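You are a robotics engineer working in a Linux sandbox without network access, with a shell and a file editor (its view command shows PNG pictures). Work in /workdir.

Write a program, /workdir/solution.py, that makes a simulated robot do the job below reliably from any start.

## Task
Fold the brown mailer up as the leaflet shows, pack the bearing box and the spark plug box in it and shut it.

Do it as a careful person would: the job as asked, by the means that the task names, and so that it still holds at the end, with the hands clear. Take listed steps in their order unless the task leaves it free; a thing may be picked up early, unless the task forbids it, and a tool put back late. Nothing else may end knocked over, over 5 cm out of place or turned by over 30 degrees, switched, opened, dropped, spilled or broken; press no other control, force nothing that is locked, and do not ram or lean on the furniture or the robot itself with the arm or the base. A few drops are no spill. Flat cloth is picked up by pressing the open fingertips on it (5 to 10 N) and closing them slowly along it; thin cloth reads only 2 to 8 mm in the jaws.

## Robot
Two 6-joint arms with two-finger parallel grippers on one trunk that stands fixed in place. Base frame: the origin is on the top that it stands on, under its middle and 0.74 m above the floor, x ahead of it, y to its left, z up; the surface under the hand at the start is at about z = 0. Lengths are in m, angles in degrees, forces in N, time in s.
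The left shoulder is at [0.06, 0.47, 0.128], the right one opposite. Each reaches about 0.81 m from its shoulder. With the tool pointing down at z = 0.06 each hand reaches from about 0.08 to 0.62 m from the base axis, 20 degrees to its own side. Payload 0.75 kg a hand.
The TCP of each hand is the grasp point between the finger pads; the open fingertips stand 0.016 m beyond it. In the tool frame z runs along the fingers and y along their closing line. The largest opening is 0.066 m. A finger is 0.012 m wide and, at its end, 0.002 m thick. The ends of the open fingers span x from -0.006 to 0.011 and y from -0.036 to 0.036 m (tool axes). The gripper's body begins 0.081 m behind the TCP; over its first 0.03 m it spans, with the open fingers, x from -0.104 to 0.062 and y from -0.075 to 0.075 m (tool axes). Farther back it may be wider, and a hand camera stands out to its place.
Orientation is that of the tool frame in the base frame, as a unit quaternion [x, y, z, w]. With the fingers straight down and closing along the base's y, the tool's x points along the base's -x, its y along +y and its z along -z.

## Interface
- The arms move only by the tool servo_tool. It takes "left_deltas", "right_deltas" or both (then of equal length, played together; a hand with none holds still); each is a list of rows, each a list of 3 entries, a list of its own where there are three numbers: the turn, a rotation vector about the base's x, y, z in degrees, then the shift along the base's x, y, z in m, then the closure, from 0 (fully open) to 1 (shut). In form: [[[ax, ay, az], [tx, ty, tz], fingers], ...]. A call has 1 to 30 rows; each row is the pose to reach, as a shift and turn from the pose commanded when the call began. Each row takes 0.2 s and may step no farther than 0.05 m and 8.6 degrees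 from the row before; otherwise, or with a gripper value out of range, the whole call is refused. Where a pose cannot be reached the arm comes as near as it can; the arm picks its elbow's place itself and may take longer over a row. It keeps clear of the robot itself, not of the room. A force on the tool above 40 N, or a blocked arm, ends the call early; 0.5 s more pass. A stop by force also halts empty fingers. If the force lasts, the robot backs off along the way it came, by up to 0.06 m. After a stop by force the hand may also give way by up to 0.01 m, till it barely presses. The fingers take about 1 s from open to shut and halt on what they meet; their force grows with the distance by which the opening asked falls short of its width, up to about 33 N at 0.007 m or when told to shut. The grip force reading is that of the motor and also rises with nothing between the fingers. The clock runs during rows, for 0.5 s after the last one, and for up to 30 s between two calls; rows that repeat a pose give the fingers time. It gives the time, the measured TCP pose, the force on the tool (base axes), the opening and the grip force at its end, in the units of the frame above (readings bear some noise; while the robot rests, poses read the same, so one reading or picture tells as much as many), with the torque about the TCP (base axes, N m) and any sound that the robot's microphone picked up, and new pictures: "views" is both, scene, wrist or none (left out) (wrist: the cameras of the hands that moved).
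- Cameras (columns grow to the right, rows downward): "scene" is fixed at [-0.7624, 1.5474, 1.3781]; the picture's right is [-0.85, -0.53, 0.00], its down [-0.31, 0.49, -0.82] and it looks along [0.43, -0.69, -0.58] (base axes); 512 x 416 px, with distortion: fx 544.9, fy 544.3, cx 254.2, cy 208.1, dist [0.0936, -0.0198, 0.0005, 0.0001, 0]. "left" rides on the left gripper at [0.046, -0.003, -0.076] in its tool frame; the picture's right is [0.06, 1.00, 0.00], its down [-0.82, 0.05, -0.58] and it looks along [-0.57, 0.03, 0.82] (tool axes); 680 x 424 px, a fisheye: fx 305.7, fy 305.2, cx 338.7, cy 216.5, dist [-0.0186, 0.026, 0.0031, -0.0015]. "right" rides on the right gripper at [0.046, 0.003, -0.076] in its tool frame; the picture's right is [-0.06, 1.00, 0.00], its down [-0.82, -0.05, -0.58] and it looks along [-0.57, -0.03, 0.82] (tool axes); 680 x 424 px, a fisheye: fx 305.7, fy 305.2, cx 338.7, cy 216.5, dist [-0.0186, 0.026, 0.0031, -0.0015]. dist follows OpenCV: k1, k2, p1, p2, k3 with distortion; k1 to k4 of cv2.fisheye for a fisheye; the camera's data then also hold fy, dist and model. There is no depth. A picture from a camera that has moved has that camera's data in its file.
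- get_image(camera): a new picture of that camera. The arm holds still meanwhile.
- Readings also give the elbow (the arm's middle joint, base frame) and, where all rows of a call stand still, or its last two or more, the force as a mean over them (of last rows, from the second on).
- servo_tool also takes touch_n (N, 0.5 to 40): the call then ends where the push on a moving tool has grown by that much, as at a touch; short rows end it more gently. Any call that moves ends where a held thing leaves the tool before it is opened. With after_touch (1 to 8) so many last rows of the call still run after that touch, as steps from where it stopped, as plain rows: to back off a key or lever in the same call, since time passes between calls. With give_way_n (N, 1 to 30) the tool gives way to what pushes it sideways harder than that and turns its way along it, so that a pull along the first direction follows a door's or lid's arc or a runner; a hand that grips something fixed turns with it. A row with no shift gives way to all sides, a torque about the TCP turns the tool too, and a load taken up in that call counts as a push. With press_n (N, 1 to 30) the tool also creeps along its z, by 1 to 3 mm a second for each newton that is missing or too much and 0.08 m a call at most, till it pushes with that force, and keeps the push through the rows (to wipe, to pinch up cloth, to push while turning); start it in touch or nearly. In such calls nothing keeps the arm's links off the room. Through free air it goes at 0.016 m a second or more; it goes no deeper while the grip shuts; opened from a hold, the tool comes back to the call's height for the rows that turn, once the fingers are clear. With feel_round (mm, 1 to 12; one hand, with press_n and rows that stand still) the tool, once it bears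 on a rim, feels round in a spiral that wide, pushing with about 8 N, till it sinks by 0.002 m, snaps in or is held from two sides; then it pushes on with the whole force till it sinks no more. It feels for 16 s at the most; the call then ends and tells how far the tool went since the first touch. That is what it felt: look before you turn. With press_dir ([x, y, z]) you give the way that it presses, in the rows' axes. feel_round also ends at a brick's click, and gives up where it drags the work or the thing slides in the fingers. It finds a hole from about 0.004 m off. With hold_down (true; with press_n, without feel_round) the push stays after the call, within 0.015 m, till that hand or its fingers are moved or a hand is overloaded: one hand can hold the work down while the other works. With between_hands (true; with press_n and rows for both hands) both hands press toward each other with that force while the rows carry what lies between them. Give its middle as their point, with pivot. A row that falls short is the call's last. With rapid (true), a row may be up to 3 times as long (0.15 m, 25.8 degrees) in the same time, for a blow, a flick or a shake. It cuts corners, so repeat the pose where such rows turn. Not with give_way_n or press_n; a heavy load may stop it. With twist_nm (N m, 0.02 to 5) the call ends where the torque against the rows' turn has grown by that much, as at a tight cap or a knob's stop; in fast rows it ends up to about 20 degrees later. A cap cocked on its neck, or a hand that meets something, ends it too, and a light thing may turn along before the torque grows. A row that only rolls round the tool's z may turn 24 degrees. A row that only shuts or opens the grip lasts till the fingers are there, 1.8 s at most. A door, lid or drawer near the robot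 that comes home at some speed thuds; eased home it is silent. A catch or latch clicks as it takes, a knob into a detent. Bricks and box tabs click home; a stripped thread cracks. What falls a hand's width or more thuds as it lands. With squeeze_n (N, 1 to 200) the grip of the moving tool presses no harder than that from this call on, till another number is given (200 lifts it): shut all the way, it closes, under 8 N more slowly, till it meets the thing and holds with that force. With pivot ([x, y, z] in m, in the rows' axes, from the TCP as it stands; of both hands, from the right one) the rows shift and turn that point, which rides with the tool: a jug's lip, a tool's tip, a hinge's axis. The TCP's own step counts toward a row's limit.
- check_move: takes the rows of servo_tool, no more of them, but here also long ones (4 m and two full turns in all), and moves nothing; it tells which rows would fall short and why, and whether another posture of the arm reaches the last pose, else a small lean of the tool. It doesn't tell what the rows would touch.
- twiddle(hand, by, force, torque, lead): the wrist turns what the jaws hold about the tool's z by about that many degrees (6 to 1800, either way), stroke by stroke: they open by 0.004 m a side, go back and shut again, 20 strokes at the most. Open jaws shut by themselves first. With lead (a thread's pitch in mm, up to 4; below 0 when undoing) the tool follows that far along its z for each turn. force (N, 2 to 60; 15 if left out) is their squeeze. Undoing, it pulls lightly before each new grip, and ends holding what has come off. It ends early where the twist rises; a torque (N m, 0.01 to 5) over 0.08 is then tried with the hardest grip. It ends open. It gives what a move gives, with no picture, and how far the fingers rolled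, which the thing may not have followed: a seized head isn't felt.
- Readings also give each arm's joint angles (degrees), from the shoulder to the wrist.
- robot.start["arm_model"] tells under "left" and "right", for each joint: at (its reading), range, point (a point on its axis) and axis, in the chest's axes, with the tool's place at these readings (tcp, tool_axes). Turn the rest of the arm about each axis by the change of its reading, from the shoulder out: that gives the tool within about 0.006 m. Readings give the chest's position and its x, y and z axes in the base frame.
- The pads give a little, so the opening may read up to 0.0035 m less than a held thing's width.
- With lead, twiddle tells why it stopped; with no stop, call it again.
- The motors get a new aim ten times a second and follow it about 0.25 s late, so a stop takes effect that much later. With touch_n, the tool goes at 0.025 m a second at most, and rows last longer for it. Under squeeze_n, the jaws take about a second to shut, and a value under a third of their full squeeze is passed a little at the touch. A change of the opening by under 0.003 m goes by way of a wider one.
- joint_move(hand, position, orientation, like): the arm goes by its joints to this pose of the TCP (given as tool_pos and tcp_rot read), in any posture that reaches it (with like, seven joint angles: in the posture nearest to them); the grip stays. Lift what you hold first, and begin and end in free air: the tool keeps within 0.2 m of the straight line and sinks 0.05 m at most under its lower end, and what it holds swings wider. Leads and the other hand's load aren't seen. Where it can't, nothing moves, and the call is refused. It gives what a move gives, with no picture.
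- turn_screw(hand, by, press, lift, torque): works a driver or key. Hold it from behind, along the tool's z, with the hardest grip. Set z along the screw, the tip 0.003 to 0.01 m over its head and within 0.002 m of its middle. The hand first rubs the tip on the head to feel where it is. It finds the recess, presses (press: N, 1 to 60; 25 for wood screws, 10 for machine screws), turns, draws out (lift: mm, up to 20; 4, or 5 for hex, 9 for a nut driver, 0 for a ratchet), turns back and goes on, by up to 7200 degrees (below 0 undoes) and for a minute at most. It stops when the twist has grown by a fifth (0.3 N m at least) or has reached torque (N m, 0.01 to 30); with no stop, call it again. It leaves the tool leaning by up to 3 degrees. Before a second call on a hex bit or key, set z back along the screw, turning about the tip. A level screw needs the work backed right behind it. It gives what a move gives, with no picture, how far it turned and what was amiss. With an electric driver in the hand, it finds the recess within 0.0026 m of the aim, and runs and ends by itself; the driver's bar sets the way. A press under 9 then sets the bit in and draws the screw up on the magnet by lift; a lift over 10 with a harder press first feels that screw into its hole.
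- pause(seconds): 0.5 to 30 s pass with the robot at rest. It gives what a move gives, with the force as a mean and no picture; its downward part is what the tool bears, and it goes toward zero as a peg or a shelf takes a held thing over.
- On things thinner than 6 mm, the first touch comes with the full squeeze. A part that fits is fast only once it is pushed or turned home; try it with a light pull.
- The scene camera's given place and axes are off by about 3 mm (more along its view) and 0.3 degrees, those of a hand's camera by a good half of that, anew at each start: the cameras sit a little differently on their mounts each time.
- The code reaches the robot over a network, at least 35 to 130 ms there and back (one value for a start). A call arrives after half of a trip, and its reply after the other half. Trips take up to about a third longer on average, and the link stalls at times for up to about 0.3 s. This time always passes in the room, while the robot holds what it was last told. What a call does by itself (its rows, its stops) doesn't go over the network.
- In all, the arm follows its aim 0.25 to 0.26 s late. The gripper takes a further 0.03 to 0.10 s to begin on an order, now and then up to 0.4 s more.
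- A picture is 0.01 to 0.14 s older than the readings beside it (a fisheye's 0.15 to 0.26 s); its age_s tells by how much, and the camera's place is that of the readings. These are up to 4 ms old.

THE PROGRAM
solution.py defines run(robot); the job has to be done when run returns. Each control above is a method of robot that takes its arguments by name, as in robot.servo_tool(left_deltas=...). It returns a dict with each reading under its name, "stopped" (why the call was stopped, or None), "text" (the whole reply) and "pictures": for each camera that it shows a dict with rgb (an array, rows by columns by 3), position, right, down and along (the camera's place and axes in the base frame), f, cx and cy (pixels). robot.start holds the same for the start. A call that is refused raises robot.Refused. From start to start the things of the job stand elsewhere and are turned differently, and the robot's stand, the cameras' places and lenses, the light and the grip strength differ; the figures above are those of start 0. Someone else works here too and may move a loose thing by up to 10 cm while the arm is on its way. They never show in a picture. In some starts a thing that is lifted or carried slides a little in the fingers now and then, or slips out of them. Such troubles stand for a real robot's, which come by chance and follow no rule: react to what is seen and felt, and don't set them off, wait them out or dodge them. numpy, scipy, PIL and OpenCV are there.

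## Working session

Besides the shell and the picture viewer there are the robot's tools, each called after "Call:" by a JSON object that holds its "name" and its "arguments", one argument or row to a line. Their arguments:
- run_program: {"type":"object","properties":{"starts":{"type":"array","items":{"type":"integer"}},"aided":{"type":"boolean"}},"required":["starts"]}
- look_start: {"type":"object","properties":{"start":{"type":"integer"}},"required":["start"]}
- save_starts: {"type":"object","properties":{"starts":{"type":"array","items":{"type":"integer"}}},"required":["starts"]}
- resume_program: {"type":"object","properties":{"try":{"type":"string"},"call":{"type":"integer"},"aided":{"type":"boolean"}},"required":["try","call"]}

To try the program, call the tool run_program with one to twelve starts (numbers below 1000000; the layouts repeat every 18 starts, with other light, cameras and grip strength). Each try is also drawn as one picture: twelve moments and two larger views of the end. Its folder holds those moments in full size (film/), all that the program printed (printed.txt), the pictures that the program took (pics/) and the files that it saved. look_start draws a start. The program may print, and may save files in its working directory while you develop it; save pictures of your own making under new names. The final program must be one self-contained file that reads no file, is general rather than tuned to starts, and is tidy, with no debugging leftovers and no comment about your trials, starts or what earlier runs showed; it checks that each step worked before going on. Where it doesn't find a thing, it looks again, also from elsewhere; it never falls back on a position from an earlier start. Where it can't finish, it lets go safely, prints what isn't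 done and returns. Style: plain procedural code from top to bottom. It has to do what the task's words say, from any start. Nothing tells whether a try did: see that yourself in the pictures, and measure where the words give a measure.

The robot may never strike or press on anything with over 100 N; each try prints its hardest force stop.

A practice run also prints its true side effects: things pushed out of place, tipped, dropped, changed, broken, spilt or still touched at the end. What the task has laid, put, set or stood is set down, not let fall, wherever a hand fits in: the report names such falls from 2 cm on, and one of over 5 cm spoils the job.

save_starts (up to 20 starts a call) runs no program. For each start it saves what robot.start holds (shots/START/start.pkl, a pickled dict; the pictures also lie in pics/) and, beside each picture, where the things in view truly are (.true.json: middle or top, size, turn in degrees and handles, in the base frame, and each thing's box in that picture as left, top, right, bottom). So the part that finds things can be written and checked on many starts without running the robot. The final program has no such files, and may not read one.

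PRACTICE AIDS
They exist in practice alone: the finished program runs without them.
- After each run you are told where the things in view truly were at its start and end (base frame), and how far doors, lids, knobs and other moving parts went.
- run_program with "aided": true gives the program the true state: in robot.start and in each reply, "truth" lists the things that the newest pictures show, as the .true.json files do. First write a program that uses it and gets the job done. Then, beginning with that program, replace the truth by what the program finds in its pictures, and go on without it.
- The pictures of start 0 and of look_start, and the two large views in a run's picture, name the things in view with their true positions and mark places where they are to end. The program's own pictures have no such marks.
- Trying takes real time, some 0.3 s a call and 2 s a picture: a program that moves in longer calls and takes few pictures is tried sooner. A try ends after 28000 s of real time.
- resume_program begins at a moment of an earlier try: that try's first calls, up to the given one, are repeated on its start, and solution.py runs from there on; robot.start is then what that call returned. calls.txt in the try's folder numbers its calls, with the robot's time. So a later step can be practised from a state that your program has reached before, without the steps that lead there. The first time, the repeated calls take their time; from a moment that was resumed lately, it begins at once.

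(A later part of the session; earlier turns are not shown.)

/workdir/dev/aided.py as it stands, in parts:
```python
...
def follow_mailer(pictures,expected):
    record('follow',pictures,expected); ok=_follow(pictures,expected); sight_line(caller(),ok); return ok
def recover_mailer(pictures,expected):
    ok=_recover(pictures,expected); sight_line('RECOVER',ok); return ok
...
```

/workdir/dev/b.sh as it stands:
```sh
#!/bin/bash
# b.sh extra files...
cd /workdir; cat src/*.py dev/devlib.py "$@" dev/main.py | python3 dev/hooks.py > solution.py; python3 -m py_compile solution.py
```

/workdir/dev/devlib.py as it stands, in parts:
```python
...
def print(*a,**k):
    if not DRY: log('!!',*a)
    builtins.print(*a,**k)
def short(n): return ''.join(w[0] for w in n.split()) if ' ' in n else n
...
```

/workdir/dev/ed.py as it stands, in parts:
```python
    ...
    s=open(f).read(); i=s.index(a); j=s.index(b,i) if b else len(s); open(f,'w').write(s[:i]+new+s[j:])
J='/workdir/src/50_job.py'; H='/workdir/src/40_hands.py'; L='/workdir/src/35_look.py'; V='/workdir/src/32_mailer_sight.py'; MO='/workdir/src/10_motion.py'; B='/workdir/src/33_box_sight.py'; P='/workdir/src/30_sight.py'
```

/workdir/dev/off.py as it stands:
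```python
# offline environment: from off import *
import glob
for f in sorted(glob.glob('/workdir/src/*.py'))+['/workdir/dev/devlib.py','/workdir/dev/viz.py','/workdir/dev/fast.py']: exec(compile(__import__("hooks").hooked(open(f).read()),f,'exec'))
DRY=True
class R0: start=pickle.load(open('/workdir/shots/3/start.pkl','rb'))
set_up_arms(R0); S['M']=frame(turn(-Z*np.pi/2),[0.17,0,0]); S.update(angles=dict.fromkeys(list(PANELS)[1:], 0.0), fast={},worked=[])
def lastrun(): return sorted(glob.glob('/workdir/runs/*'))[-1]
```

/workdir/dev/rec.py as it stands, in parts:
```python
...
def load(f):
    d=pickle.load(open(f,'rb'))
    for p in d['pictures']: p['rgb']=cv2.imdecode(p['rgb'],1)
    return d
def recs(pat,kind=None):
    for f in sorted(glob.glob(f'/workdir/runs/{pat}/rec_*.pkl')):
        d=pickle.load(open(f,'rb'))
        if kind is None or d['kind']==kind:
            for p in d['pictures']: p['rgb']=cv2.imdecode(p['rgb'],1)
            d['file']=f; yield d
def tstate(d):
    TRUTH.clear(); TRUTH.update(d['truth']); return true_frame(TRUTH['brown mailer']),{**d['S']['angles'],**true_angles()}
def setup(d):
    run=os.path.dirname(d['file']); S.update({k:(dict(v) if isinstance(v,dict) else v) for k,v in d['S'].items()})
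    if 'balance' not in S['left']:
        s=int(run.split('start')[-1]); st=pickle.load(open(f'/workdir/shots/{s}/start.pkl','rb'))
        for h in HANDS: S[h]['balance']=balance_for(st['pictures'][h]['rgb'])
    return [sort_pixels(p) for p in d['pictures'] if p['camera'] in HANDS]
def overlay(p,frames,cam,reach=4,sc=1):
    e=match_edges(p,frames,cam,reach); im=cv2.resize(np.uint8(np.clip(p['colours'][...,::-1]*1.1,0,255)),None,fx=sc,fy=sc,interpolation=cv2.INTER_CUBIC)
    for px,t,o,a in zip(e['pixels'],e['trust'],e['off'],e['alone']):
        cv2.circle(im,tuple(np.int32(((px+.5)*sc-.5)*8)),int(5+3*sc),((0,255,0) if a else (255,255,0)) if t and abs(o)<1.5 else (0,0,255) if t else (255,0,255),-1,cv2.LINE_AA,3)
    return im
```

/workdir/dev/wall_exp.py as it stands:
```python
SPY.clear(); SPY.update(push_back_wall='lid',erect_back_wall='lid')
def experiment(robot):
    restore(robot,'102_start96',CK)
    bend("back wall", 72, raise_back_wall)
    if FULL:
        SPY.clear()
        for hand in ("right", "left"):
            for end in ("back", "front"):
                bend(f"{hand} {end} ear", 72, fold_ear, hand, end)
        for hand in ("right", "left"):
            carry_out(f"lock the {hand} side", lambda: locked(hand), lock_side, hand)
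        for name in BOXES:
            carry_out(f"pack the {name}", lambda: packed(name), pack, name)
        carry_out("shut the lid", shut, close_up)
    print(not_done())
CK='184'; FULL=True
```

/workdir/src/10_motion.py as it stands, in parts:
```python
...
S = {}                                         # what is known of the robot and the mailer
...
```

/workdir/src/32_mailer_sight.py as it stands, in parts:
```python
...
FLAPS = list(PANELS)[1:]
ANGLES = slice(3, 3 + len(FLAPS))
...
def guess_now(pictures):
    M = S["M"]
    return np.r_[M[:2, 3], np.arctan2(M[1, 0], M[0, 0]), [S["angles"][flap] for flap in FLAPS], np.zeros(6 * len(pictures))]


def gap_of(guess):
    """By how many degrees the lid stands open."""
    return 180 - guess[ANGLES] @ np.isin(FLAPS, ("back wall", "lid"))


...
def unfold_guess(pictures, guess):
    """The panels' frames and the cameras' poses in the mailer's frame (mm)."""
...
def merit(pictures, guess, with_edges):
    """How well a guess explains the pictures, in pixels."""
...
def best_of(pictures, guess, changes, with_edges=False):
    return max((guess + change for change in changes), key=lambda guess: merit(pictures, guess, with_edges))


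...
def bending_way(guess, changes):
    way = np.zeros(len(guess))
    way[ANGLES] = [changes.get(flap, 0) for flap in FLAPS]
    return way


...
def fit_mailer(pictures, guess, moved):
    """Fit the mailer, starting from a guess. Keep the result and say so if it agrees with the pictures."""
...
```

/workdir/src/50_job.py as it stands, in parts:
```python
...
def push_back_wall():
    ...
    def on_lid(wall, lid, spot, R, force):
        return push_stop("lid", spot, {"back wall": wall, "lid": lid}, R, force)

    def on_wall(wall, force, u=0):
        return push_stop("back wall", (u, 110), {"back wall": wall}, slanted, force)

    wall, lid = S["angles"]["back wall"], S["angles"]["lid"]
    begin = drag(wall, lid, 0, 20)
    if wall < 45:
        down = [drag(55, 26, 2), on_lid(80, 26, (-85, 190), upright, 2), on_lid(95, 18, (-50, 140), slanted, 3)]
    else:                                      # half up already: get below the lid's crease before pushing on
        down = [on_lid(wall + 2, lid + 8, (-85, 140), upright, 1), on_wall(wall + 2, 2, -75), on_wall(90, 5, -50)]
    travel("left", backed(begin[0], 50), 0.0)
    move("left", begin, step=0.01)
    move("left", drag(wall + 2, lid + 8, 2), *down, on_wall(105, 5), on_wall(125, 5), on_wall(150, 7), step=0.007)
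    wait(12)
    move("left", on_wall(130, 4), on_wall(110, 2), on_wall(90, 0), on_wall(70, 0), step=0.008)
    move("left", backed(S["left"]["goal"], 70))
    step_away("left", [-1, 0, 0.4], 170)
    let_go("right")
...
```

```bash
cd /workdir; cat src/32_mailer_sight.py; ls runs/104_start96 | head -40
```

```text
# ---------------------------------------------------------------- the mailer in pictures
# A guess is one array: the mailer's x, y and turn, its flaps' angles, and corrections to each picture's joint angles.

FLAPS = list(PANELS)[1:]
ANGLES = slice(3, 3 + len(FLAPS))


def list_edges():
    """Points along all outlines, each with its panel's number, the way out and the length that it stands for."""
    rows = []
    for number, (_, _, _, outline) in enumerate(PANELS.values()):
        outline = np.array(outline, float)
        sense = np.sign(cv2.contourArea(np.float32(outline), True))
        for a, b in zip(outline, np.roll(outline, -1, axis=0)):
            count = int(np.linalg.norm(b - a) / 7.01)
            rows += [(number, *a + (b - a) * (k + 0.5) / count, *unit(b - a)[::-1] * (sense, -sense))
                     for k in range(count)]
    rows = np.array(rows)
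    return rows[:, 0].astype(int), np.insert(rows[:, 1:3], 2, CARD / 2, axis=1), np.insert(rows[:, 3:], 2, 0, axis=1)


def draw_blank():
    """The flat blank at two dots a millimetre, each dot holding its panel's number."""
    chart = np.full((1200, 1200), 255, np.uint8)
    for number, (_, _, _, outline) in enumerate(PANELS.values()):
        cv2.fillPoly(chart, [np.int32(np.round(np.multiply(outline, 2) + 600))], number)
    return chart


EDGE_PANEL, EDGE_POINT, EDGE_OUT = list_edges()
CHART = draw_blank()
OUTLINES = [np.concatenate([np.linspace((*a, CARD / 2), (*b, CARD / 2), int(np.hypot(*np.subtract(a, b)) / 30) + 1, False)
                            for a, b in zip(outline, outline[1:] + outline[:1])]) for _, _, _, outline in PANELS.values()]


def panel_at(points):
    """The numbers of the panels at these points (mm) of the flat blank."""
    u, v = np.moveaxis(np.clip(2 * points[..., :2] + 600.5, 0, 1199).astype(int), -1, 0)
    return CHART[v, u]


def guess_now(pictures):
    M = S["M"]
    return np.r_[M[:2, 3], np.arctan2(M[1, 0], M[0, 0]), [S["angles"][flap] for flap in FLAPS], np.zeros(6 * len(pictures))]


def gap_of(guess):
    """By how many degrees the lid stands open."""
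    return 180 - guess[ANGLES] @ np.isin(FLAPS, ("back wall", "lid"))


def lying_at(x, y, heading):
    return frame(turn(Z * heading), (x, y, 0))


def in_mailer(T):
    return np.abs(apply(inverse(S["M"]), T[:3, 3])[:2] / (0.09, 0.06)).max() < 1


def note_place(M):
    """Keep where the mailer now lies. What is in it has moved along."""
    for name in BOXES.keys() & S.keys():
        if in_mailer(S[name]):
            S[name] = M @ inverse(S["M"]) @ S[name]
    S["M"] = M


def unfold_guess(pictures, guess):
    """The panels' frames and the cameras' poses in the mailer's frame (mm)."""
    cameras = []
    for picture, correction in zip(pictures, guess[ANGLES.stop:].reshape(-1, 6)):
        arm = S[picture["camera"]]
        pose = forward(arm, picture["q"] + arm["offset"] + correction)[0] @ arm["mount"]
        cameras.append(inverse(lying_at(*guess[:3])) @ pose)
        cameras[-1][:3, 3] *= 1000
    return np.array(list(panel_frames(dict(zip(FLAPS, guess[ANGLES]))).values())), cameras


def moved_with(frames, points):
    return np.einsum("nij,nj->ni", frames[:, :3, :3], points) + frames[:, :3, 3]


def first_hit(frames, eye, points):
    """How far (mm) beyond each point the ray from the eye through it first meets card."""
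    begin = np.einsum("kji,kj->ki", frames[:, :3, :3], eye - frames[:, :3, 3])[:, None]
    rays = (points - eye) @ frames[:, :3, :3]
    share = (np.array([0.3, CARD - 0.3])[:, None, None] - begin[..., 2]) / (rays[..., 2] + 1e-9)
    hit = (panel_at(begin[..., :2] + share[..., None] * rays[..., :2]) == np.arange(len(frames))[:, None]) & (share > 0)
    return (np.where(hit, share, 9).min(axis=(0, 1)) - 1) * np.linalg.norm(points - eye, axis=1)


def visible_edges(picture, frames, camera):
    """The edges that should show in a picture, where card ends or hides card that lies farther off."""
    T, eye = frames[EDGE_PANEL], camera[:3, 3]
    middle, out = moved_with(T, EDGE_POINT), np.einsum("nij,nj->ni", T[:, :3, :3], EDGE_OUT)
    along = np.cross(T[:, :3, 2], out)
    aside = np.cross(along, middle - eye)
    aside *= (np.sign((aside * out).sum(axis=1)) / np.linalg.norm(aside, axis=1))[:, None]
    flat = EDGE_POINT + np.outer(np.sign((aside * T[:, :3, 2]).sum(axis=1)), Z * CARD / 2)
    points = moved_with(T, flat)
    before, behind = first_hit(frames, eye, np.vstack([points - 0.7 * aside, points + 2.5 * aside])).reshape(2, -1)
    keep = (before > -9) & (behind > 9)
    pixels, ahead, beside = project(picture, camera, np.array([points, points + along, points + aside])[:, keep])
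    normals = normals_of(pixels, ahead)
    normals *= np.sign(((beside - pixels) * normals).sum(axis=1))[:, None]
    return dict(panel=EDGE_PANEL[keep], flat=flat[keep], pixels=pixels, normals=normals, alone=behind[keep] > 300,
                length=7 * np.linalg.norm(ahead - pixels, axis=1))


def covered(picture, frames, camera):
    """The votes of the pixels that the mailer should cover."""
    mask = np.zeros(picture["votes"].shape, np.uint8)
    pixels = project(picture, camera, np.concatenate([apply(T, outline) for T, outline in zip(frames, OUTLINES)]))
    for outline in np.split(np.int32(8 * pixels), np.cumsum([len(outline) for outline in OUTLINES])[:-1]):
        cv2.fillPoly(mask, [outline], 1, shift=3)
    return picture["votes"][mask > 0]


def shading_steps(picture, edges, steps):
    """How sharply the light changes, within card, at these steps across each edge."""
    lights, votes = ([across(picture[key], edges["pixels"], edges["normals"], steps + side * width) for side in (-1, 1)]
                     for key, width in (("light", 1.5), ("votes", 3)))
    return np.abs(lights[0] - lights[1]) * (np.minimum(*votes) > 0.5)


def merit(pictures, guess, with_edges):
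    """How well a guess explains the pictures, in pixels."""
    frames, cameras = unfold_guess(pictures, guess)
    total = 1000 * min(gap_of(guess) + 2, 0)   # the lid cannot sink into the mailer
    for picture, camera in zip(pictures, cameras):
        total += covered(picture, frames, camera).sum()
        if with_edges:
            edges = visible_edges(picture, frames, camera)
            sharp = shading_steps(picture, edges, np.array([-3, -1.5, 0, 1.5])).max(axis=1)
            total += 8 * ((np.minimum(sharp / 0.2, 1) - 0.4) * (sharp > 0) * edges["length"] * ~edges["alone"]).sum()
    return total


def best_of(pictures, guess, changes, with_edges=False):
    return max((guess + change for change in changes), key=lambda guess: merit(pictures, guess, with_edges))


def climb(pictures, guess, ways, sizes):
    """Shift a guess along these ways, in ever smaller steps, while it covers more card."""
    best = merit(pictures, guess, False)
    for size in sizes:
        for way in [*ways] * 2:
            for step in (size * way, -size * way):
                while (better := merit(pictures, guess + step, False)) > best:
                    guess, best = guess + step, better
    return guess


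def match_edges(picture, frames, camera, reach):
    """The visible edges with the pixels at which they are found, and the trust put in each."""
    edges, steps = visible_edges(picture, frames, camera), np.arange(-reach, reach + 0.1, 0.5)
    red, votes = ([across(picture[key], edges["pixels"], edges["normals"], steps + side * width) for side in (-1, 1)]
                  for key, width in (("red", 1), ("votes", 3.5)))
    ends = (red[0] - red[1]) / 20 * (votes[0] > 0.5) * (votes[1] < -0.5)
    strength = np.where(edges["alone"][:, None], ends, shading_steps(picture, edges, steps) * 2)
    off, height = peaks(strength * np.exp(-0.5 * (steps / reach) ** 2), steps)
    edges.update(found=edges["pixels"] + edges["normals"] * off[:, None], off=off,
                 trust=(height > 0.2) * np.where(edges["alone"], 0.6, 0.2))
    return edges


def refine(pictures, guess, likely, spread, reaches):
    """Fit a guess to the edges found within each of these reaches (pixels) in turn."""
    def misses(guess):
        frames, cameras = unfold_guess(pictures, guess)
        return np.concatenate([
            ((project(picture, camera, moved_with(frames[edges["panel"]], edges["flat"])) - edges["found"])
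             * edges["normals"]).sum(axis=1) * edges["trust"] for picture, camera, edges in zip(pictures, cameras, matches)])

    for reach in reaches:
        frames, cameras = unfold_guess(pictures, guess)
        matches = [match_edges(picture, frames, camera, reach) for picture, camera in zip(pictures, cameras)]
        guess = fit(misses, guess, likely, spread, reach / 8)
    return guess, matches


def placing_ways(guess):
    """Changes of a guess by a millimetre, or by as much turn about the blank's middle."""
    ways = np.zeros((3, len(guess)))
    middle = turn(Z * guess[2]) @ MIDDLE
    ways[:, :3] = np.array([(1, 0, 0), (0, 1, 0), (6 * middle[1], -6 * middle[0], 6)]) / 1000
    return ways


def search_widely(pictures, guess, turns):
    """The best place for the mailer, from seeds all over the bench in front of the robot."""
    seeds = []
    for heading in guess[2] + np.radians(turns):
        places = [np.r_[np.subtract((x, y), (turn(Z * heading) @ MIDDLE)[:2]), heading, guess[3:]]
                  for x in np.arange(0.05, 0.4, 0.06) for y in np.arange(-0.18, 0.2, 0.06)]
        seed = best_of(pictures, 0, places)
        seeds.append(climb(pictures, seed, placing_ways(seed), (20, 8)))
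    return best_of(pictures, 0, seeds)


def place_camera(picture):
    """Where the camera of a picture of the flat blank was, however far off its arm's readings are."""
    likely = guess_now([picture])
    spread = np.r_[np.zeros(ANGLES.stop), np.radians([3, 2, 2, 3, 3, 3])]
    guess = climb([picture], likely, np.diag(spread)[ANGLES.stop:], (0.6, 0.3, 0.15))
    guess, (edges,) = refine([picture], guess, likely, 3 * spread, (24, 16, 10, 6, 3, 3))
    picture["seen from"] = unfold_guess([picture], guess)[1][0]
    return ((edges["trust"] > 0) & (np.abs(edges["off"]) < 1)).sum() > max(50, 0.8 * (edges["trust"] > 0).sum())


def locate_blank(pictures):
    S["M"] = lying_at(0, 0, 0)
    S["M"] = lying_at(*search_widely(pictures, guess_now(pictures), np.arange(0, 360, 30))[:3])
    return any(map(place_camera, pictures))


def fit_offsets(pictures):
    """Find how far each joint's reading is off, and where the blank lies, from pictures taken in different postures.
    Tell whether the pictures agree."""
    marks = np.array([(u, v, 0) for u in (-100, 100) for v in (-60, 140)])

    def misses(values):
        found = []
        for picture in pictures:
            arm, offset = S[picture["camera"]], values[3:].reshape(2, 6)[HANDS.index(picture["camera"])]
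            camera = forward(arm, picture["q"] + offset)[0] @ arm["mount"]
            found.append(1000 * apply(inverse(camera) @ lying_at(*values[:3]), marks / 1000)
                         - apply(inverse(picture["seen from"]), marks))
        return np.ravel(found) / 2

    values = likely = np.r_[guess_now([])[:3], np.zeros(12)]
    for tolerance in (20, 5, 2):
        values = fit(misses, values, likely, np.r_[0.1, 0.1, 0.3, np.radians([1.2, 1, 1, 2.5, 2.5, 2.5] * 2)], tolerance)
    if np.abs(misses(values)).max() > 2.5:
        return False
    S["M"] = lying_at(*values[:3])
    for hand, offset in zip(HANDS, values[3:].reshape(2, 6)):
        S[hand]["offset"] = offset
        S[hand]["goal"] = forward(S[hand], S[hand]["wanted"] + offset)[0]
    return True


def bending_way(guess, changes):
    way = np.zeros(len(guess))
    way[ANGLES] = [changes.get(flap, 0) for flap in FLAPS]
    return way


def scan_flaps(pictures, guess, flaps, changes, doubt):
    """Try these changes (degrees) on each flap in turn: with the flaps that hang on it, and with those turning back."""
    for flap in flaps:
        angle = guess[ANGLES][FLAPS.index(flap)]
        child = next((other for other in flaps if PANELS[other][0] == flap and "ear" not in other), None)
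        for counter in (0, 1.5) if child else (0,):
            way = bending_way(guess, {flap: 1, child: -counter})
            tried = [change for change in changes if -20 * (PANELS[flap][0] != "base") - 1 < angle + change < 130]
            change = max(tried + [0], key=lambda change: merit(pictures, guess + change * way, True) - doubt * abs(change) ** 0.7)
            guess, angle = guess + change * way, angle + change
    return guess


def fit_mailer(pictures, guess, moved):
    """Fit the mailer, starting from a guess. Keep the result and say so if it agrees with the pictures."""
    frames = unfold_guess([], guess)[0]
    tilted = [flap for flap, T in zip(FLAPS, frames[1:]) if T[2, 2] < 0.998]
    loose = [flap for flap in FLAPS if flap not in S["fast"] and (flap in tilted or flap in moved and "top" not in flap)]
    guess = scan_flaps(pictures, guess, [flap for flap in loose if flap in moved], np.arange(-96, 97, 6), 15)
    guess = climb(pictures, guess, placing_ways(guess), (4, 2))
    guess = scan_flaps(pictures, guess, loose, (-14, -8, -4, 4, 8, 14), 30)
    spread = np.r_[0.02, 0.02, 0.1, [6.0 * (flap in loose) for flap in FLAPS], np.full(6 * len(pictures), 0.004)]
    guess, matches = refine(pictures, guess, guess, spread, (10, 6, 4, 3))
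    if gap_of(guess) < 15:                     # only its outline tells a shut lid from one that is ajar
        guess = best_of(pictures, guess, [bending_way(guess, {"lid": gap_of(guess) - gap}) for gap in (0, 8, 11, 14)])
    frames, cameras = unfold_guess(pictures, guess)
    votes = np.concatenate([covered(picture, frames, camera) for picture, camera in zip(pictures, cameras)])
    close = np.concatenate([np.abs(edges["off"][edges["alone"] & (edges["trust"] > 0)]) < 1.2 for edges in matches])
    if (votes < 0).sum() > 0.07 * (votes > 0).sum() or close.sum() < max(50 * len(pictures), 0.8 * len(close)):
        return False
    note_place(lying_at(*guess[:3]))
    S["angles"] = dict(zip(FLAPS, guess[ANGLES]))
    return True


def follow_mailer(pictures, expected):
    guess = guess_now(pictures)
    hoped = bending_way(guess, {flap: angle - S["angles"][flap] for flap, angle in expected.items()})
    guess = climb(pictures, guess + hoped, placing_ways(guess), (8, 3))
    if hoped.any():
        guess = best_of(pictures, guess, np.outer(np.arange(-1, 0.35, 0.1), hoped), True)
    return fit_mailer(pictures, guess, expected)


def recover_mailer(pictures, expected):
    """Seek the mailer all over the bench."""
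    guess = guess_now(pictures)
    hoped = bending_way(guess, {flap: angle - S["angles"][flap] for flap, angle in expected.items()})
    guess = best_of(pictures, 0, [search_widely(pictures, guess + share * hoped, np.arange(-60, 61, 30)) for share in (0, 1)])
    guess = scan_flaps(pictures, guess, [flap for flap in expected if flap not in S["fast"]], np.arange(-96, 97, 8), 40)
    return fit_mailer(pictures, climb(pictures, guess, placing_ways(guess), (8, 3)), expected)
all.pkl
calls.txt
ck_184.pkl
ck_214.pkl
ck_242.pkl
ck_269.pkl
ck_286.pkl
ck_302.pkl
film
film.png
log.txt
pics
printed.txt
rec_0193_000.pkl
rec_0214_001.pkl
rec_0223_002.pkl
rec_0242_003.pkl
rec_0251_004.pkl
rec_0269_005.pkl
rec_0286_006.pkl
rec_0302_007.pkl
rec_0319_008.pkl
solution.py
```

```bash
cd /workdir; python3 - <<'E'
p='src/32_mailer_sight.py'; s=open(p).read()
s=s.replace('''    total = 1000 * min(gap_of(guess) + 2, 0)   # the lid cannot sink into the mailer
''','''    lid = guess[ANGLES][FLAPS.index("lid")]
    total = 1000 * min(gap_of(guess) + 2, lid + 35, 0)   # the lid neither sinks into the mailer nor hangs far back
''')
open(p,'w').write(s)
p='src/50_job.py'; s=open(p).read()
s=s.replace('''    if wall < 45:
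        down =''','''    if wall < 36:
        down =''')
s=s.replace('''on_wall(wall + 2, 2, -75), on_wall(90, 5, -50)]''','''on_wall(wall + 2, 2, -75), on_wall(wall + 18, 3, -15)]''')
open(p,'w').write(s)
E
cat dev/rec.py; cat > dev/t72.py <<'E'
from rec import *
E
grep -l "rec_" dev/t6*.py dev/t70.py | head -3; cat dev/t70.py
```

```text
from off import *
def load(f):
    d=pickle.load(open(f,'rb'))
    for p in d['pictures']: p['rgb']=cv2.imdecode(p['rgb'],1)
    return d
def recs(pat,kind=None):
    for f in sorted(glob.glob(f'/workdir/runs/{pat}/rec_*.pkl')):
        d=pickle.load(open(f,'rb'))
        if kind is None or d['kind']==kind:
            for p in d['pictures']: p['rgb']=cv2.imdecode(p['rgb'],1)
            d['file']=f; yield d
def tstate(d):
    TRUTH.clear(); TRUTH.update(d['truth']); return true_frame(TRUTH['brown mailer']),{**d['S']['angles'],**true_angles()}
def setup(d):
    run=os.path.dirname(d['file']); S.update({k:(dict(v) if isinstance(v,dict) else v) for k,v in d['S'].items()})
    if 'balance' not in S['left']:
        s=int(run.split('start')[-1]); st=pickle.load(open(f'/workdir/shots/{s}/start.pkl','rb'))
        for h in HANDS: S[h]['balance']=balance_for(st['pictures'][h]['rgb'])
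    return [sort_pixels(p) for p in d['pictures'] if p['camera'] in HANDS]
def overlay(p,frames,cam,reach=4,sc=1):
    e=match_edges(p,frames,cam,reach); im=cv2.resize(np.uint8(np.clip(p['colours'][...,::-1]*1.1,0,255)),None,fx=sc,fy=sc,interpolation=cv2.INTER_CUBIC)
    for px,t,o,a in zip(e['pixels'],e['trust'],e['off'],e['alone']):
        cv2.circle(im,tuple(np.int32(((px+.5)*sc-.5)*8)),int(5+3*sc),((0,255,0) if a else (255,255,0)) if t and abs(o)<1.5 else (0,0,255) if t else (255,0,255),-1,cv2.LINE_AA,3)
    return im
dev/t60.py
dev/t63.py
dev/t64.py
from off import *
import collections
cnt=collections.Counter(); n=0
for run in sorted(glob.glob('/workdir/runs/0[6-9]*')):
    if not os.path.exists(run+'/all.pkl'): continue
    A,arms=pickle.load(open(run+'/all.pkl','rb'))
    n+=any('shut_lid' in ' '.join(x[2]) for x in A)
    if not A or len(A[0])!=6: continue
    for c,k,names,goals,M,r in A:
        if r.get('stopped'):
            who=[x for x in names if x.split(':')[0] not in('play','move','travel','wait','g')][0].split(':')[0]
            kind='left' if 'left the tool' in r['stopped'] else 'other'
            cnt[who,kind]+=1
            if who=='shut_lid': print(run[-12:],c,names[:4],r['stopped'][:70],r['left_opening'])
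print(n,cnt)
```

```bash
cd /workdir/dev; cat > t72.py <<'E'
from rec import *
for f in ['104_start96/rec_0242_003.pkl','104_start96/rec_0214_001.pkl','103_start96/'+sorted(os.listdir('/workdir/runs/103_start96'))[-2]]:
    d=load('/workdir/runs/'+f); d['file']=f; P=setup(d); M,A=tstate(d)
    ok=follow_mailer(P,*d['args']) or 'rec %s'%recover_mailer(P,*d['args'])
    print(f,ok,{short(k):(round(v),round(A[k])) for k,v in S['angles'].items() if abs(v)>4 or abs(A[k])>4},S['fit'][1:])
E
python3 t72.py; cd ..; dev/b.sh dev/aided.py dev/spy.py dev/wall_exp.py
```

```text
104_start96/rec_0242_003.pkl rec True {'fw': (69, 68), 'bw': (11, 39), 'lid': (-58, 86), 'tf': (-9, -9), 'lfe': (-9, -10), 'lbe': (5, 0), 'llw': (4, -1), 'rfe': (-10, -10), 'rbe': (9, 0), 'rlw': (12, -1)} (np.float64(0.023570483274768402), np.int64(279), 305)
104_start96/rec_0214_001.pkl True {'fw': (70, 70), 'bw': (46, 45), 'lid': (22, 23), 'tf': (-9, -8), 'lfe': (-9, -10), 'rfe': (-10, -10)} (np.float64(0.017960957670090455), np.int64(324), 331)
103_start96/rec_0187_001.pkl True {'fw': (83, 82), 'bw': (89, 89), 'lid': (24, 24), 'lfe': (-12, -13), 'lbe': (-9, -9), 'rfe': (-13, -13), 'rbe': (-9, -9)} (np.float64(0.0219867299026623), np.int64(350), 373)
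```

```bash
cd /workdir/dev; cat > t73.py <<'E'
from rec import *
f='104_start96/rec_0242_003.pkl'
d=load('/workdir/runs/'+f); d['file']=f; P=setup(d)
print({k:(round(v['now']),v['call']) for k,v in d['truth'].items() if k in('lid','back wall','tuck flap')})
g=guess_now(P)
for st in [(43,20),(86,13),(32,86),(25,110),(20,119),(30,100),(15,100),(11,-35),(80,-124)]:
    h=g+bending_way(g,{'back wall':st[0]-S['angles']['back wall'],'lid':st[1]-S['angles']['lid']})
    print(st,round(merit(P,h,False)),round(merit(P,h,True)))
ok=follow_mailer(P,*d['args']); print(ok,S['fit'][0][ANGLES].round(),S['fit'][1:])
ok=recover_mailer(P,*d['args']); print(ok,S['fit'][0][ANGLES].round(),S['fit'][1:])
fr,cams=unfold_guess(P,S['fit'][0])
cv2.imwrite('/workdir/view/a.png',np.hstack([overlay(p,fr,c) for p,c in zip(P,cams)]))
E
python3 t73.py
```

```text
{'back wall': (39, 238), 'lid': (86, 242), 'tuck flap': (-9, 242)}
(43, 20) 68579 68570
(86, 13) 67779 67795
(32, 86) 78783 79337
(25, 110) 83127 83500
(20, 119) 82306 81775
(30, 100) 83967 84396
(15, 100) 78229 78656
(11, -35) 81582 81573
(80, -124) -5978 -4958
False [ 69.  23. -36.  -9.  -9.   3. -19.   0.   0.   0. -10.   8.  -1.   0.   0.   0.] (np.float64(0.0827682220326043), np.int64(247), 263)
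True [ 69.  11. -58.  -9.  -9.   5.   4.   0.   0.   0. -10.   9.  12.   0.   0.   0.] (np.float64(0.023570483274768402), np.int64(279), 305)
```

View /workdir/view/a.png

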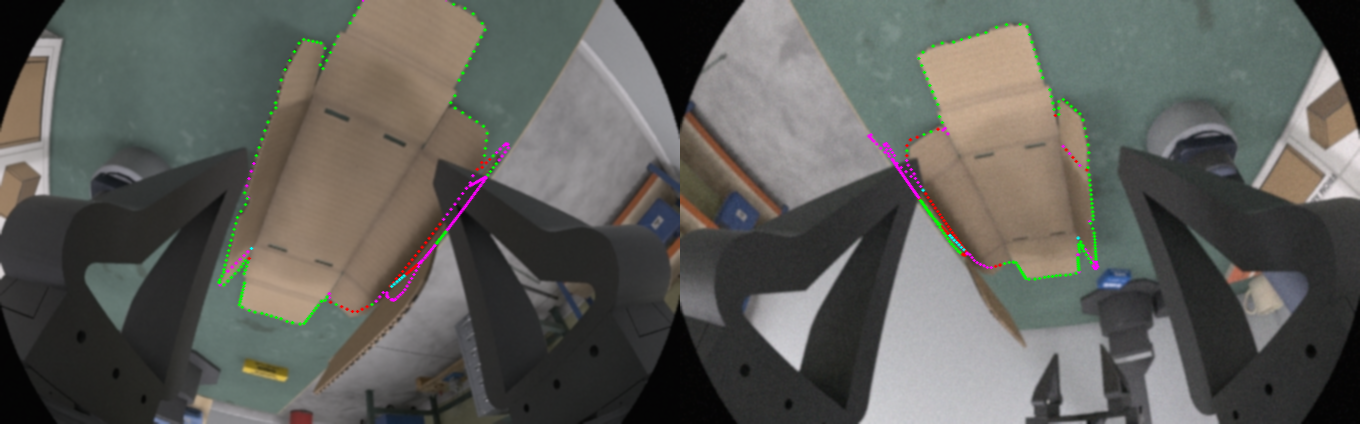

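```bash
cd /workdir; python3 - <<'E'
p='src/32_mailer_sight.py'; s=open(p).read()
s=s.replace('''    lid = guess[ANGLES][FLAPS.index("lid")]
    total = 1000 * min(gap_of(guess) + 2, lid + 35, 0)   # the lid neither sinks into the mailer nor hangs far back
''','''    lid = guess[ANGLES][FLAPS.index("lid")]
    total = 1000 * min(gap_of(guess) + 2, 3 * (lid + 21), 0)   # the lid neither sinks into the mailer nor hangs far back
''')
open(p,'w').write(s)
E
cd dev; python3 t73.py | tail -2; cat > t74.py <<'E'
from rec import *
for d in recs('10[23]_start96','follow'):
    if d['call']<170: continue
    P=setup(d); M,A=tstate(d)
    ok=follow_mailer(P,*d['args']) or 'rec %s'%recover_mailer(P,*d['args'])
    print(d['call'],d['tag'],ok,{short(k):(round(v),round(A[k])) for k,v in S['angles'].items() if k in('back wall','lid')})
E
python3 t74.py
```

```text
False [ 69.  11. -24.  -9.  -9.   5. -16.   0.   0.   0. -10.  15.  -4.   0.   0.   0.] (np.float64(0.07990782473143787), np.int64(237), 259)
True [ 69.   1. -19.  -9.  -9.  13. -16.   0.   0.   0. -10.  11.  12.   0.   0.   0.] (np.float64(0.06646292277803656), np.int64(233), 249)
184 follow_mailer True {'bw': (32, 28), 'lid': (82, 86)}
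202 follow_mailer True {'bw': (20, 21), 'lid': (86, 85)}
211 follow_mailer True {'bw': (18, 21), 'lid': (84, 84)}
228 follow_mailer True {'bw': (17, 18), 'lid': (84, 84)}
237 follow_mailer True {'bw': (15, 18), 'lid': (83, 82)}
255 follow_mailer True {'bw': (12, 13), 'lid': (86, 84)}
187 follow_mailer True {'bw': (89, 89), 'lid': (24, 24)}
```

```bash
cd /workdir; python3 - <<'E'
p='src/32_mailer_sight.py'; s=open(p).read()
s=s.replace('''def scan_flaps(''','''def way_to(guess, angles):
    return bending_way(guess, {flap: angle - guess[ANGLES][FLAPS.index(flap)] for flap, angle in angles.items()})


def scan_flaps(''')
old='''hoped = bending_way(guess, {flap: angle - S["angles"][flap] for flap, angle in expected.items()})'''
assert s.count(old)==2
s=s.replace(old,'hoped = way_to(guess, expected)')
s=s.replace('''hoped), True)
    return fit_mailer(pictures, guess, expected)''','''hoped), True)
    if {"back wall", "lid"} <= expected.keys() and not S["fast"]:     # the lid may have bent instead of the wall
        bent = [way_to(guess, {"back wall": 28, "lid": lid}) for lid in (70, 85, 100, 115)]
        guess = best_of(pictures, guess, [0, *bent], True)
    return fit_mailer(pictures, guess, expected)''')
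open(p,'w').write(s)
E
cd dev; python3 t73.py | tail -2; python3 t74.py; cat > t75.py <<'E'
from rec import *
bad=0;n=0
fs=[f for f in sorted(glob.glob('/workdir/runs/0[89]*/rec_*.pkl'))]
for f in fs[int(sys.argv[1])::2]:
    d=pickle.load(open(f,'rb'))
    if d['kind']!='follow' or 'lid' not in d['args'][0] or 'back wall' not in d['args'][0] or d['S']['fast']: continue
    d=load(f); d['file']=f; P=setup(d)
    ok=follow_mailer(P,*d['args']); n+=1
    print(f"{ok and ''}{S['angles']['back wall']:.0f}/{S['angles']['lid']:.0f}",end=' ')
print(n)
E
(timeout 100 python3 t75.py 0 > /tmp/a0 & timeout 100 python3 t75.py 1 > /tmp/a1; wait); cat /tmp/a0 /tmp/a1; cd ..; dev/b.sh dev/aided.py dev/spy.py dev/wall_exp.py
```

```text
True [ 69.  31.  95. -10.  -9.   2.  -2.   0.   0.   0. -10.   4.  -1.   0.   0.   0.] (np.float64(0.022799170939238573), np.int64(353), 367)
True [ 69.  36.  90. -10.  -9.   1.  -1.   0.   0.   0. -10.   1.  -1.   0.   0.   0.] (np.float64(0.02202705651320096), np.int64(358), 370)
184 follow_mailer True {'bw': (28, 28), 'lid': (86, 86)}
202 follow_mailer True {'bw': (20, 21), 'lid': (86, 85)}
211 follow_mailer True {'bw': (18, 21), 'lid': (84, 84)}
228 follow_mailer True {'bw': (17, 18), 'lid': (84, 84)}
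237 follow_mailer True {'bw': (15, 18), 'lid': (83, 82)}
255 follow_mailer True {'bw': (12, 13), 'lid': (86, 84)}
187 follow_mailer rec True {'bw': (88, 89), 'lid': (26, 24)}
85/-2 86/-2 87/-1 32/12 86/-2 86/-2 86/-2 32/12 88/12 35/4 86/1 32/14 89/13 33/12 88/11 32/13 88/11 32/13 88/14 86/-1 32/14 88/13 32/11 85/-2 86/-2 32/11 88/11 86/-2 86/-2 31/14 87/12 31
33/13 88/12 32/15 88/15 34/7 87/6 88/12 31/13 87/12 31/15 88/14 86/-1 86/-1 87/-2 86/-2 87/-2 86/-2 33/12 88/11 86/-2 87/11 33/13 88/12 86/-2 86/-2 32/13 88/12 85/-2 28
```

Call:
{"name": "resume_program", "arguments": {
  "try": "102_start96",
  "call": 184,
  "aided": true
}}

```text
start 96: the program ran to its end; ended at 1541 s after 416 calls; force stops 4, the hardest at 46 N; side effects: none; picture: runs/105_start96/film.png
truly, at the start (base frame, m): brown mailer middle [0.172, -0.004, 0.002], turned 59.0 degrees; bearing box middle [0.088, 0.333, 0.009], turned -26.0 degrees; brown mailer inside top [0.168, -0.002, 0.003], turned 59.0 degrees; spark plug box middle [0.18, -0.264, 0.011], turned 101.0 degrees; brown mailer front wall middle [0.247, -0.048, 0.002], turned to 0.0 degrees (shut 90.0, open 0.0); brown mailer left front ear middle [0.188, -0.147, 0.002], turned to -0.0 degrees (shut 90.0, open 0.0); brown mailer right front ear middle [0.305, 0.051, 0.002], turned to -0.0 degrees (shut 90.0, open 0.0); brown mailer right inner wall middle [0.27, 0.163, 0.002], turned to 0.0 degrees (shut 90.0, open 0.0); brown mailer right wall top middle [0.253, 0.134, 0.002], turned to 0.0 degrees (shut 90.0, open 0.0); brown mailer right outer wall middle [0.235, 0.104, 0.002], turned to -0.0 degrees (shut 90.0, open 0.0); brown mailer left outer wall middle [0.108, -0.111, 0.002], turned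 to -0.0 degrees (shut 90.0, open 0.0); brown mailer right back ear middle [0.156, 0.139, 0.002], turned to 0.0 degrees (shut 90.0, open 0.0); brown mailer left wall top middle [0.09, -0.141, 0.002], turned to 0.0 degrees (shut 90.0, open 0.0); brown mailer left inner wall middle [0.073, -0.171, 0.002], turned to 0.0 degrees (shut 90.0, open 0.0); brown mailer back wall middle [0.096, 0.041, 0.002], turned to -0.0 degrees (shut 90.0, open 0.0); brown mailer right lid wing middle [0.075, 0.176, 0.002], turned to 0.0 degrees (shut 90.0, open 0.0)
truly, at the end (base frame, m): brown mailer middle [0.259, -0.023, 0.002], turned -85.0 degrees; bearing box middle [0.088, 0.333, 0.009], turned -26.0 degrees; brown mailer inside top [0.263, -0.023, 0.003], turned -85.0 degrees; spark plug box middle [0.246, -0.345, 0.011], turned 0.0 degrees; brown mailer right inner wall middle [0.268, -0.13, 0.07], turned to 72.6 degrees (shut 90.0, open 0.0); brown mailer right wall top middle [0.27, -0.157, 0.053], turned to 30.6 degrees (shut 90.0, open 0.0); brown mailer right front ear middle [0.234, -0.116, 0.033], turned to 88.5 degrees (shut 90.0, open 0.0); brown mailer left front ear middle [0.219, 0.065, 0.033], turned to 86.6 degrees (shut 90.0, open 0.0); brown mailer right outer wall middle [0.269, -0.136, 0.026], turned to 49.5 degrees (shut 90.0, open 0.0); brown mailer left lid wing middle [0.345, 0.09, 0.113], turned to 1.2 degrees (shut 90.0, open 0.0); brown mailer left inner wall middle [0.243, 0.171, 0.002], turned to 0.0 degrees (shut 90.0, open 0.0); brown mailer right lid wing middle [0.363, -0.12, 0.113], turned to -0.7 degrees (shut 90.0, open 0.0); brown mailer left wall top middle [0.246, 0.136, 0.002], turned to 1.0 degrees (shut 90.0, open 0.0); brown mailer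 right back ear middle [0.307, -0.112, 0.037], turned to 83.9 degrees (shut 90.0, open 0.0); brown mailer left outer wall middle [0.249, 0.102, 0.002], turned to -0.0 degrees (shut 90.0, open 0.0); brown mailer left back ear middle [0.292, 0.072, 0.037], turned to 84.8 degrees (shut 90.0, open 0.0)
truly, parts that move: brown mailer front wall turns from 90 (shut) to 0 (open) degrees: 0 at the start, 0 to 111.6 on the way, 86.6 at the end; brown mailer left front ear turns from 90 (shut) to 0 (open) degrees: -0 at the start, -10 to 149 on the way, 86.6 at the end; brown mailer right front ear turns from 90 (shut) to 0 (open) degrees: -0 at the start, -27.3 to 151.6 on the way, 88.5 at the end; brown mailer right inner wall turns from 90 (shut) to 0 (open) degrees: 0 at the start, 0 to 122.4 on the way, 72.6 at the end; brown mailer right wall top turns from 90 (shut) to 0 (open) degrees: 0 at the start, -0.4 to 64.3 on the way, 30.6 at the end; brown mailer right outer wall turns from 90 (shut) to 0 (open) degrees: -0 at the start, -0.2 to 90.4 on the way, 49.5 at the end; brown mailer left outer wall turns from 90 (shut) to 0 (open) degrees: -0 at the start, -2.1 to 2.8 on the way, -0 at the end; brown mailer right back ear turns from 90 (shut) to 0 (open) degrees: 0 at the start, -20.3 to 143.7 on the way, 83.9 at the end
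fold the back wall: stopped in row 20 (left hand): the force on the tool passed its limit at 46 N (the readings are from after the stop); the commanded pose is now the measured one
fold the back wall: stopped in row 19 (left hand): the force on the tool passed its limit at 45 N (the readings are from after the stop); the commanded pose is now the measured one
lock the right side: stopped in row 11 (right hand): the force on the tool passed its limit at 40 N (the readings are from after the stop); the commanded pose is now the measured one
lock the right side: stopped in row 11 (right hand): the force on the tool passed its limit at 40 N (the readings are from after the stop); the commanded pose is now the measured one
```

```bash
cd /workdir; cut -c1-200 $(ls -d runs/* | tail -1)/log.txt
```

```text
> fold the back wall raise_back_wall ck 184
  slide_blank n=193 t=500 (221,4,-90) e(-0,5,-0.2) [2% 358/371] fw=70? bw=30? lid=84? tf=-9 lfe=-9 rfe=-10
      .erect_b l202 [85 -8 -1 -1 70 30] tip -73 95 69 F -3 -2 0 op 2/33 M 0 -5 2 t0
      .erect_b l205 [-14 -8 -1 -1 70 94] tip -71 61 105 F 0 3 1 op 2/33 M 0 -5 2 t0
      .erect_b l207 [12 -8 -2 -1 70 79] tip -71 66 103 F -1 -1 -3 op 8/2 M 0 -5 2 t0
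      .erect_b l209 [21 -8 -1 -1 70 67] tip -72 66 103 F -1 -1 -3 op 40/0 M 0 -5 2 t0
  erect_back_wall n=215 t=548 (221,4,-90) e(-0,5,-0.1) [2% 325/333] bw=45? lid=23?
> fold the back wall raise_back_wall ck 215
  slide_blank n=224 t=570 (212,69,-90) e(-0,4,-0.5) [2% 325/330] lid=18
      .push_ba l232 [19 -8 1 -1 70 42] tip -99 167 104 F 2 5 0 op 0/24 M 0 -5 2 t0
    234  stopped in row 20 (left hand): the force on the tool passed its limit at 46 N (the readings are from after the
!! fold the back wall: stopped in row 20 (left hand): the force on the tool passed its limit at 46 N (the readings are from after the stop); the commanded pose is now the measured one
  carry_out n=244 t=620 (146,52,-61) e(2,4,0.4) [2% 277/321] fw=85? bw=70 lid=4 rfe=-14 rbe=-8?
> fold the back wall raise_back_wall ck 244
  slide_blank n=254 t=648 (200,66,-85) e(-0,4,0.0) [2% 301/351] bw=62 lid=-3
  slide_blank n=263 t=669 (210,68,-89) e(-1,4,-0.1) [2% 318/336] rlw=-3?
      .push_ba l270 [-3 -7 1 -1 85 62] tip -98 152 117 F 2 2 -2 op 0/23 M 1 -4 2 t0
    272  stopped in row 19 (left hand): the force on the tool passed its limit at 45 N (the readings are from after the
!! fold the back wall: stopped in row 19 (left hand): the force on the tool passed its limit at 45 N (the readings are from after the stop); the commanded pose is now the measured one
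  carry_out n=282 t=717 (149,48,-65) e(1,5,-0.2) [2% 284/328] bw=76
> fold the right back ear fold_ear ck 282
  slide_blank n=291 t=740 (245,-13,-64) e(2,4,-0.4) [2% 317/345] bw=71? lid=-7
  slide_blank n=300 t=764 (252,-7,-87) e(-0,5,-0.1) [2% 305/334] 
  fold_ear n=317 t=821 (252,-6,-87) e(0,5,-0.1) [2% 287/308] bw=63? rbe=83
> fold the right front ear fold_ear ck 317
  fold_ear n=334 t=878 (252,-6,-87) e(0,5,-0.1) [2% 297/318] fw=77? rfe=87
> fold the left back ear fold_ear ck 334
  fold_ear n=350 t=934 (252,-6,-87) e(1,5,-0.1) [2% 304/329] lbe=84
> fold the left front ear fold_ear ck 350
  fold_ear n=364 t=977 (252,-7,-87) e(1,5,-0.1) [2% 328/354] lfe=86 row=0/3
> lock the right side lock_side ck 364
> fold the right outer wall raise_side ck 364
  raise_side n=387 t=1031 (254,-8,-87) e(0,5,-0.5) [2% 277/283] fw=86? row=48 rwt=8/1
  erect_back_wall n=403 t=1075 (254,-9,-87) e(0,6,0.4) [2% 290/298] bw=75? lid=-10? rwt=8/1
  erect_back_wall n=420 t=1118 (254,-9,-87) e(0,5,0.4) [2% 297/304] rwt=8/1
    446  stopped in row 5 (right hand): the held thing left the tool; the commanded pose is now the measured one
    448  stopped in row 4 (right hand): the held thing left the tool; the commanded pose is now the measured one
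  lock_side n=484 t=1265 (252,-9,-87) e(0,4,0.2) [2% 282/290] row=52 rwt=58/34 riw=47/73
> lock the right side lock_side ck 484
    489  stopped in row 11 (right hand): the force on the tool passed its limit at 40 N (the readings are from after th
!! lock the right side: stopped in row 11 (right hand): the force on the tool passed its limit at 40 N (the readings are from after the stop); the commanded pose is now the measured one
  carry_out n=498 t=1294 (258,-14,-86) e(1,5,-0.4) [2% 263/270] row=47 rwt=50/31 riw=57/71
> lock the right side lock_side ck 498
  erect_back_wall n=515 t=1338 (258,-15,-86) e(1,4,0.1) [2% 269/277] rwt=50/33 riw=59/73
  erect_back_wall n=530 t=1379 (259,-15,-85) e(0,5,-0.4) [2% 266/270] rwt=49/33 riw=60/73
    551  stopped in row 3 (right hand): the held thing left the tool; the commanded pose is now the measured one
  lock_side n=586 t=1511 (257,-16,-86) e(1,4,0.2) [2% 265/272] row=52
> lock the right side lock_side ck 586
    591  stopped in row 11 (right hand): the force on the tool passed its limit at 40 N (the readings are from after th
!! lock the right side: stopped in row 11 (right hand): the force on the tool passed its limit at 40 N (the readings are from after the stop); the commanded pose is now the measured one
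  carry_out n=600 t=1541 (264,-23,-85) e(1,5,-0.3) [2% 273/277] 
Traceback (most recent call last):
  File "solution.py", line 1953, in run
    try: globals().get('experiment',_run)(robot)
  File "solution.py", line 1934, in experiment
    carry_out(f"lock the {hand} side", lambda: locked(hand), lock_side, hand)
  File "solution.py", line 1947, in carry_out
    _carry_out(what,done,logged,*a)
  File "solution.py", line 1790, in carry_out
    raise GivenUp("could not " + what)
<run_path>.GivenUp: could not lock the right side

END 600 real 1209 cpu 31
```

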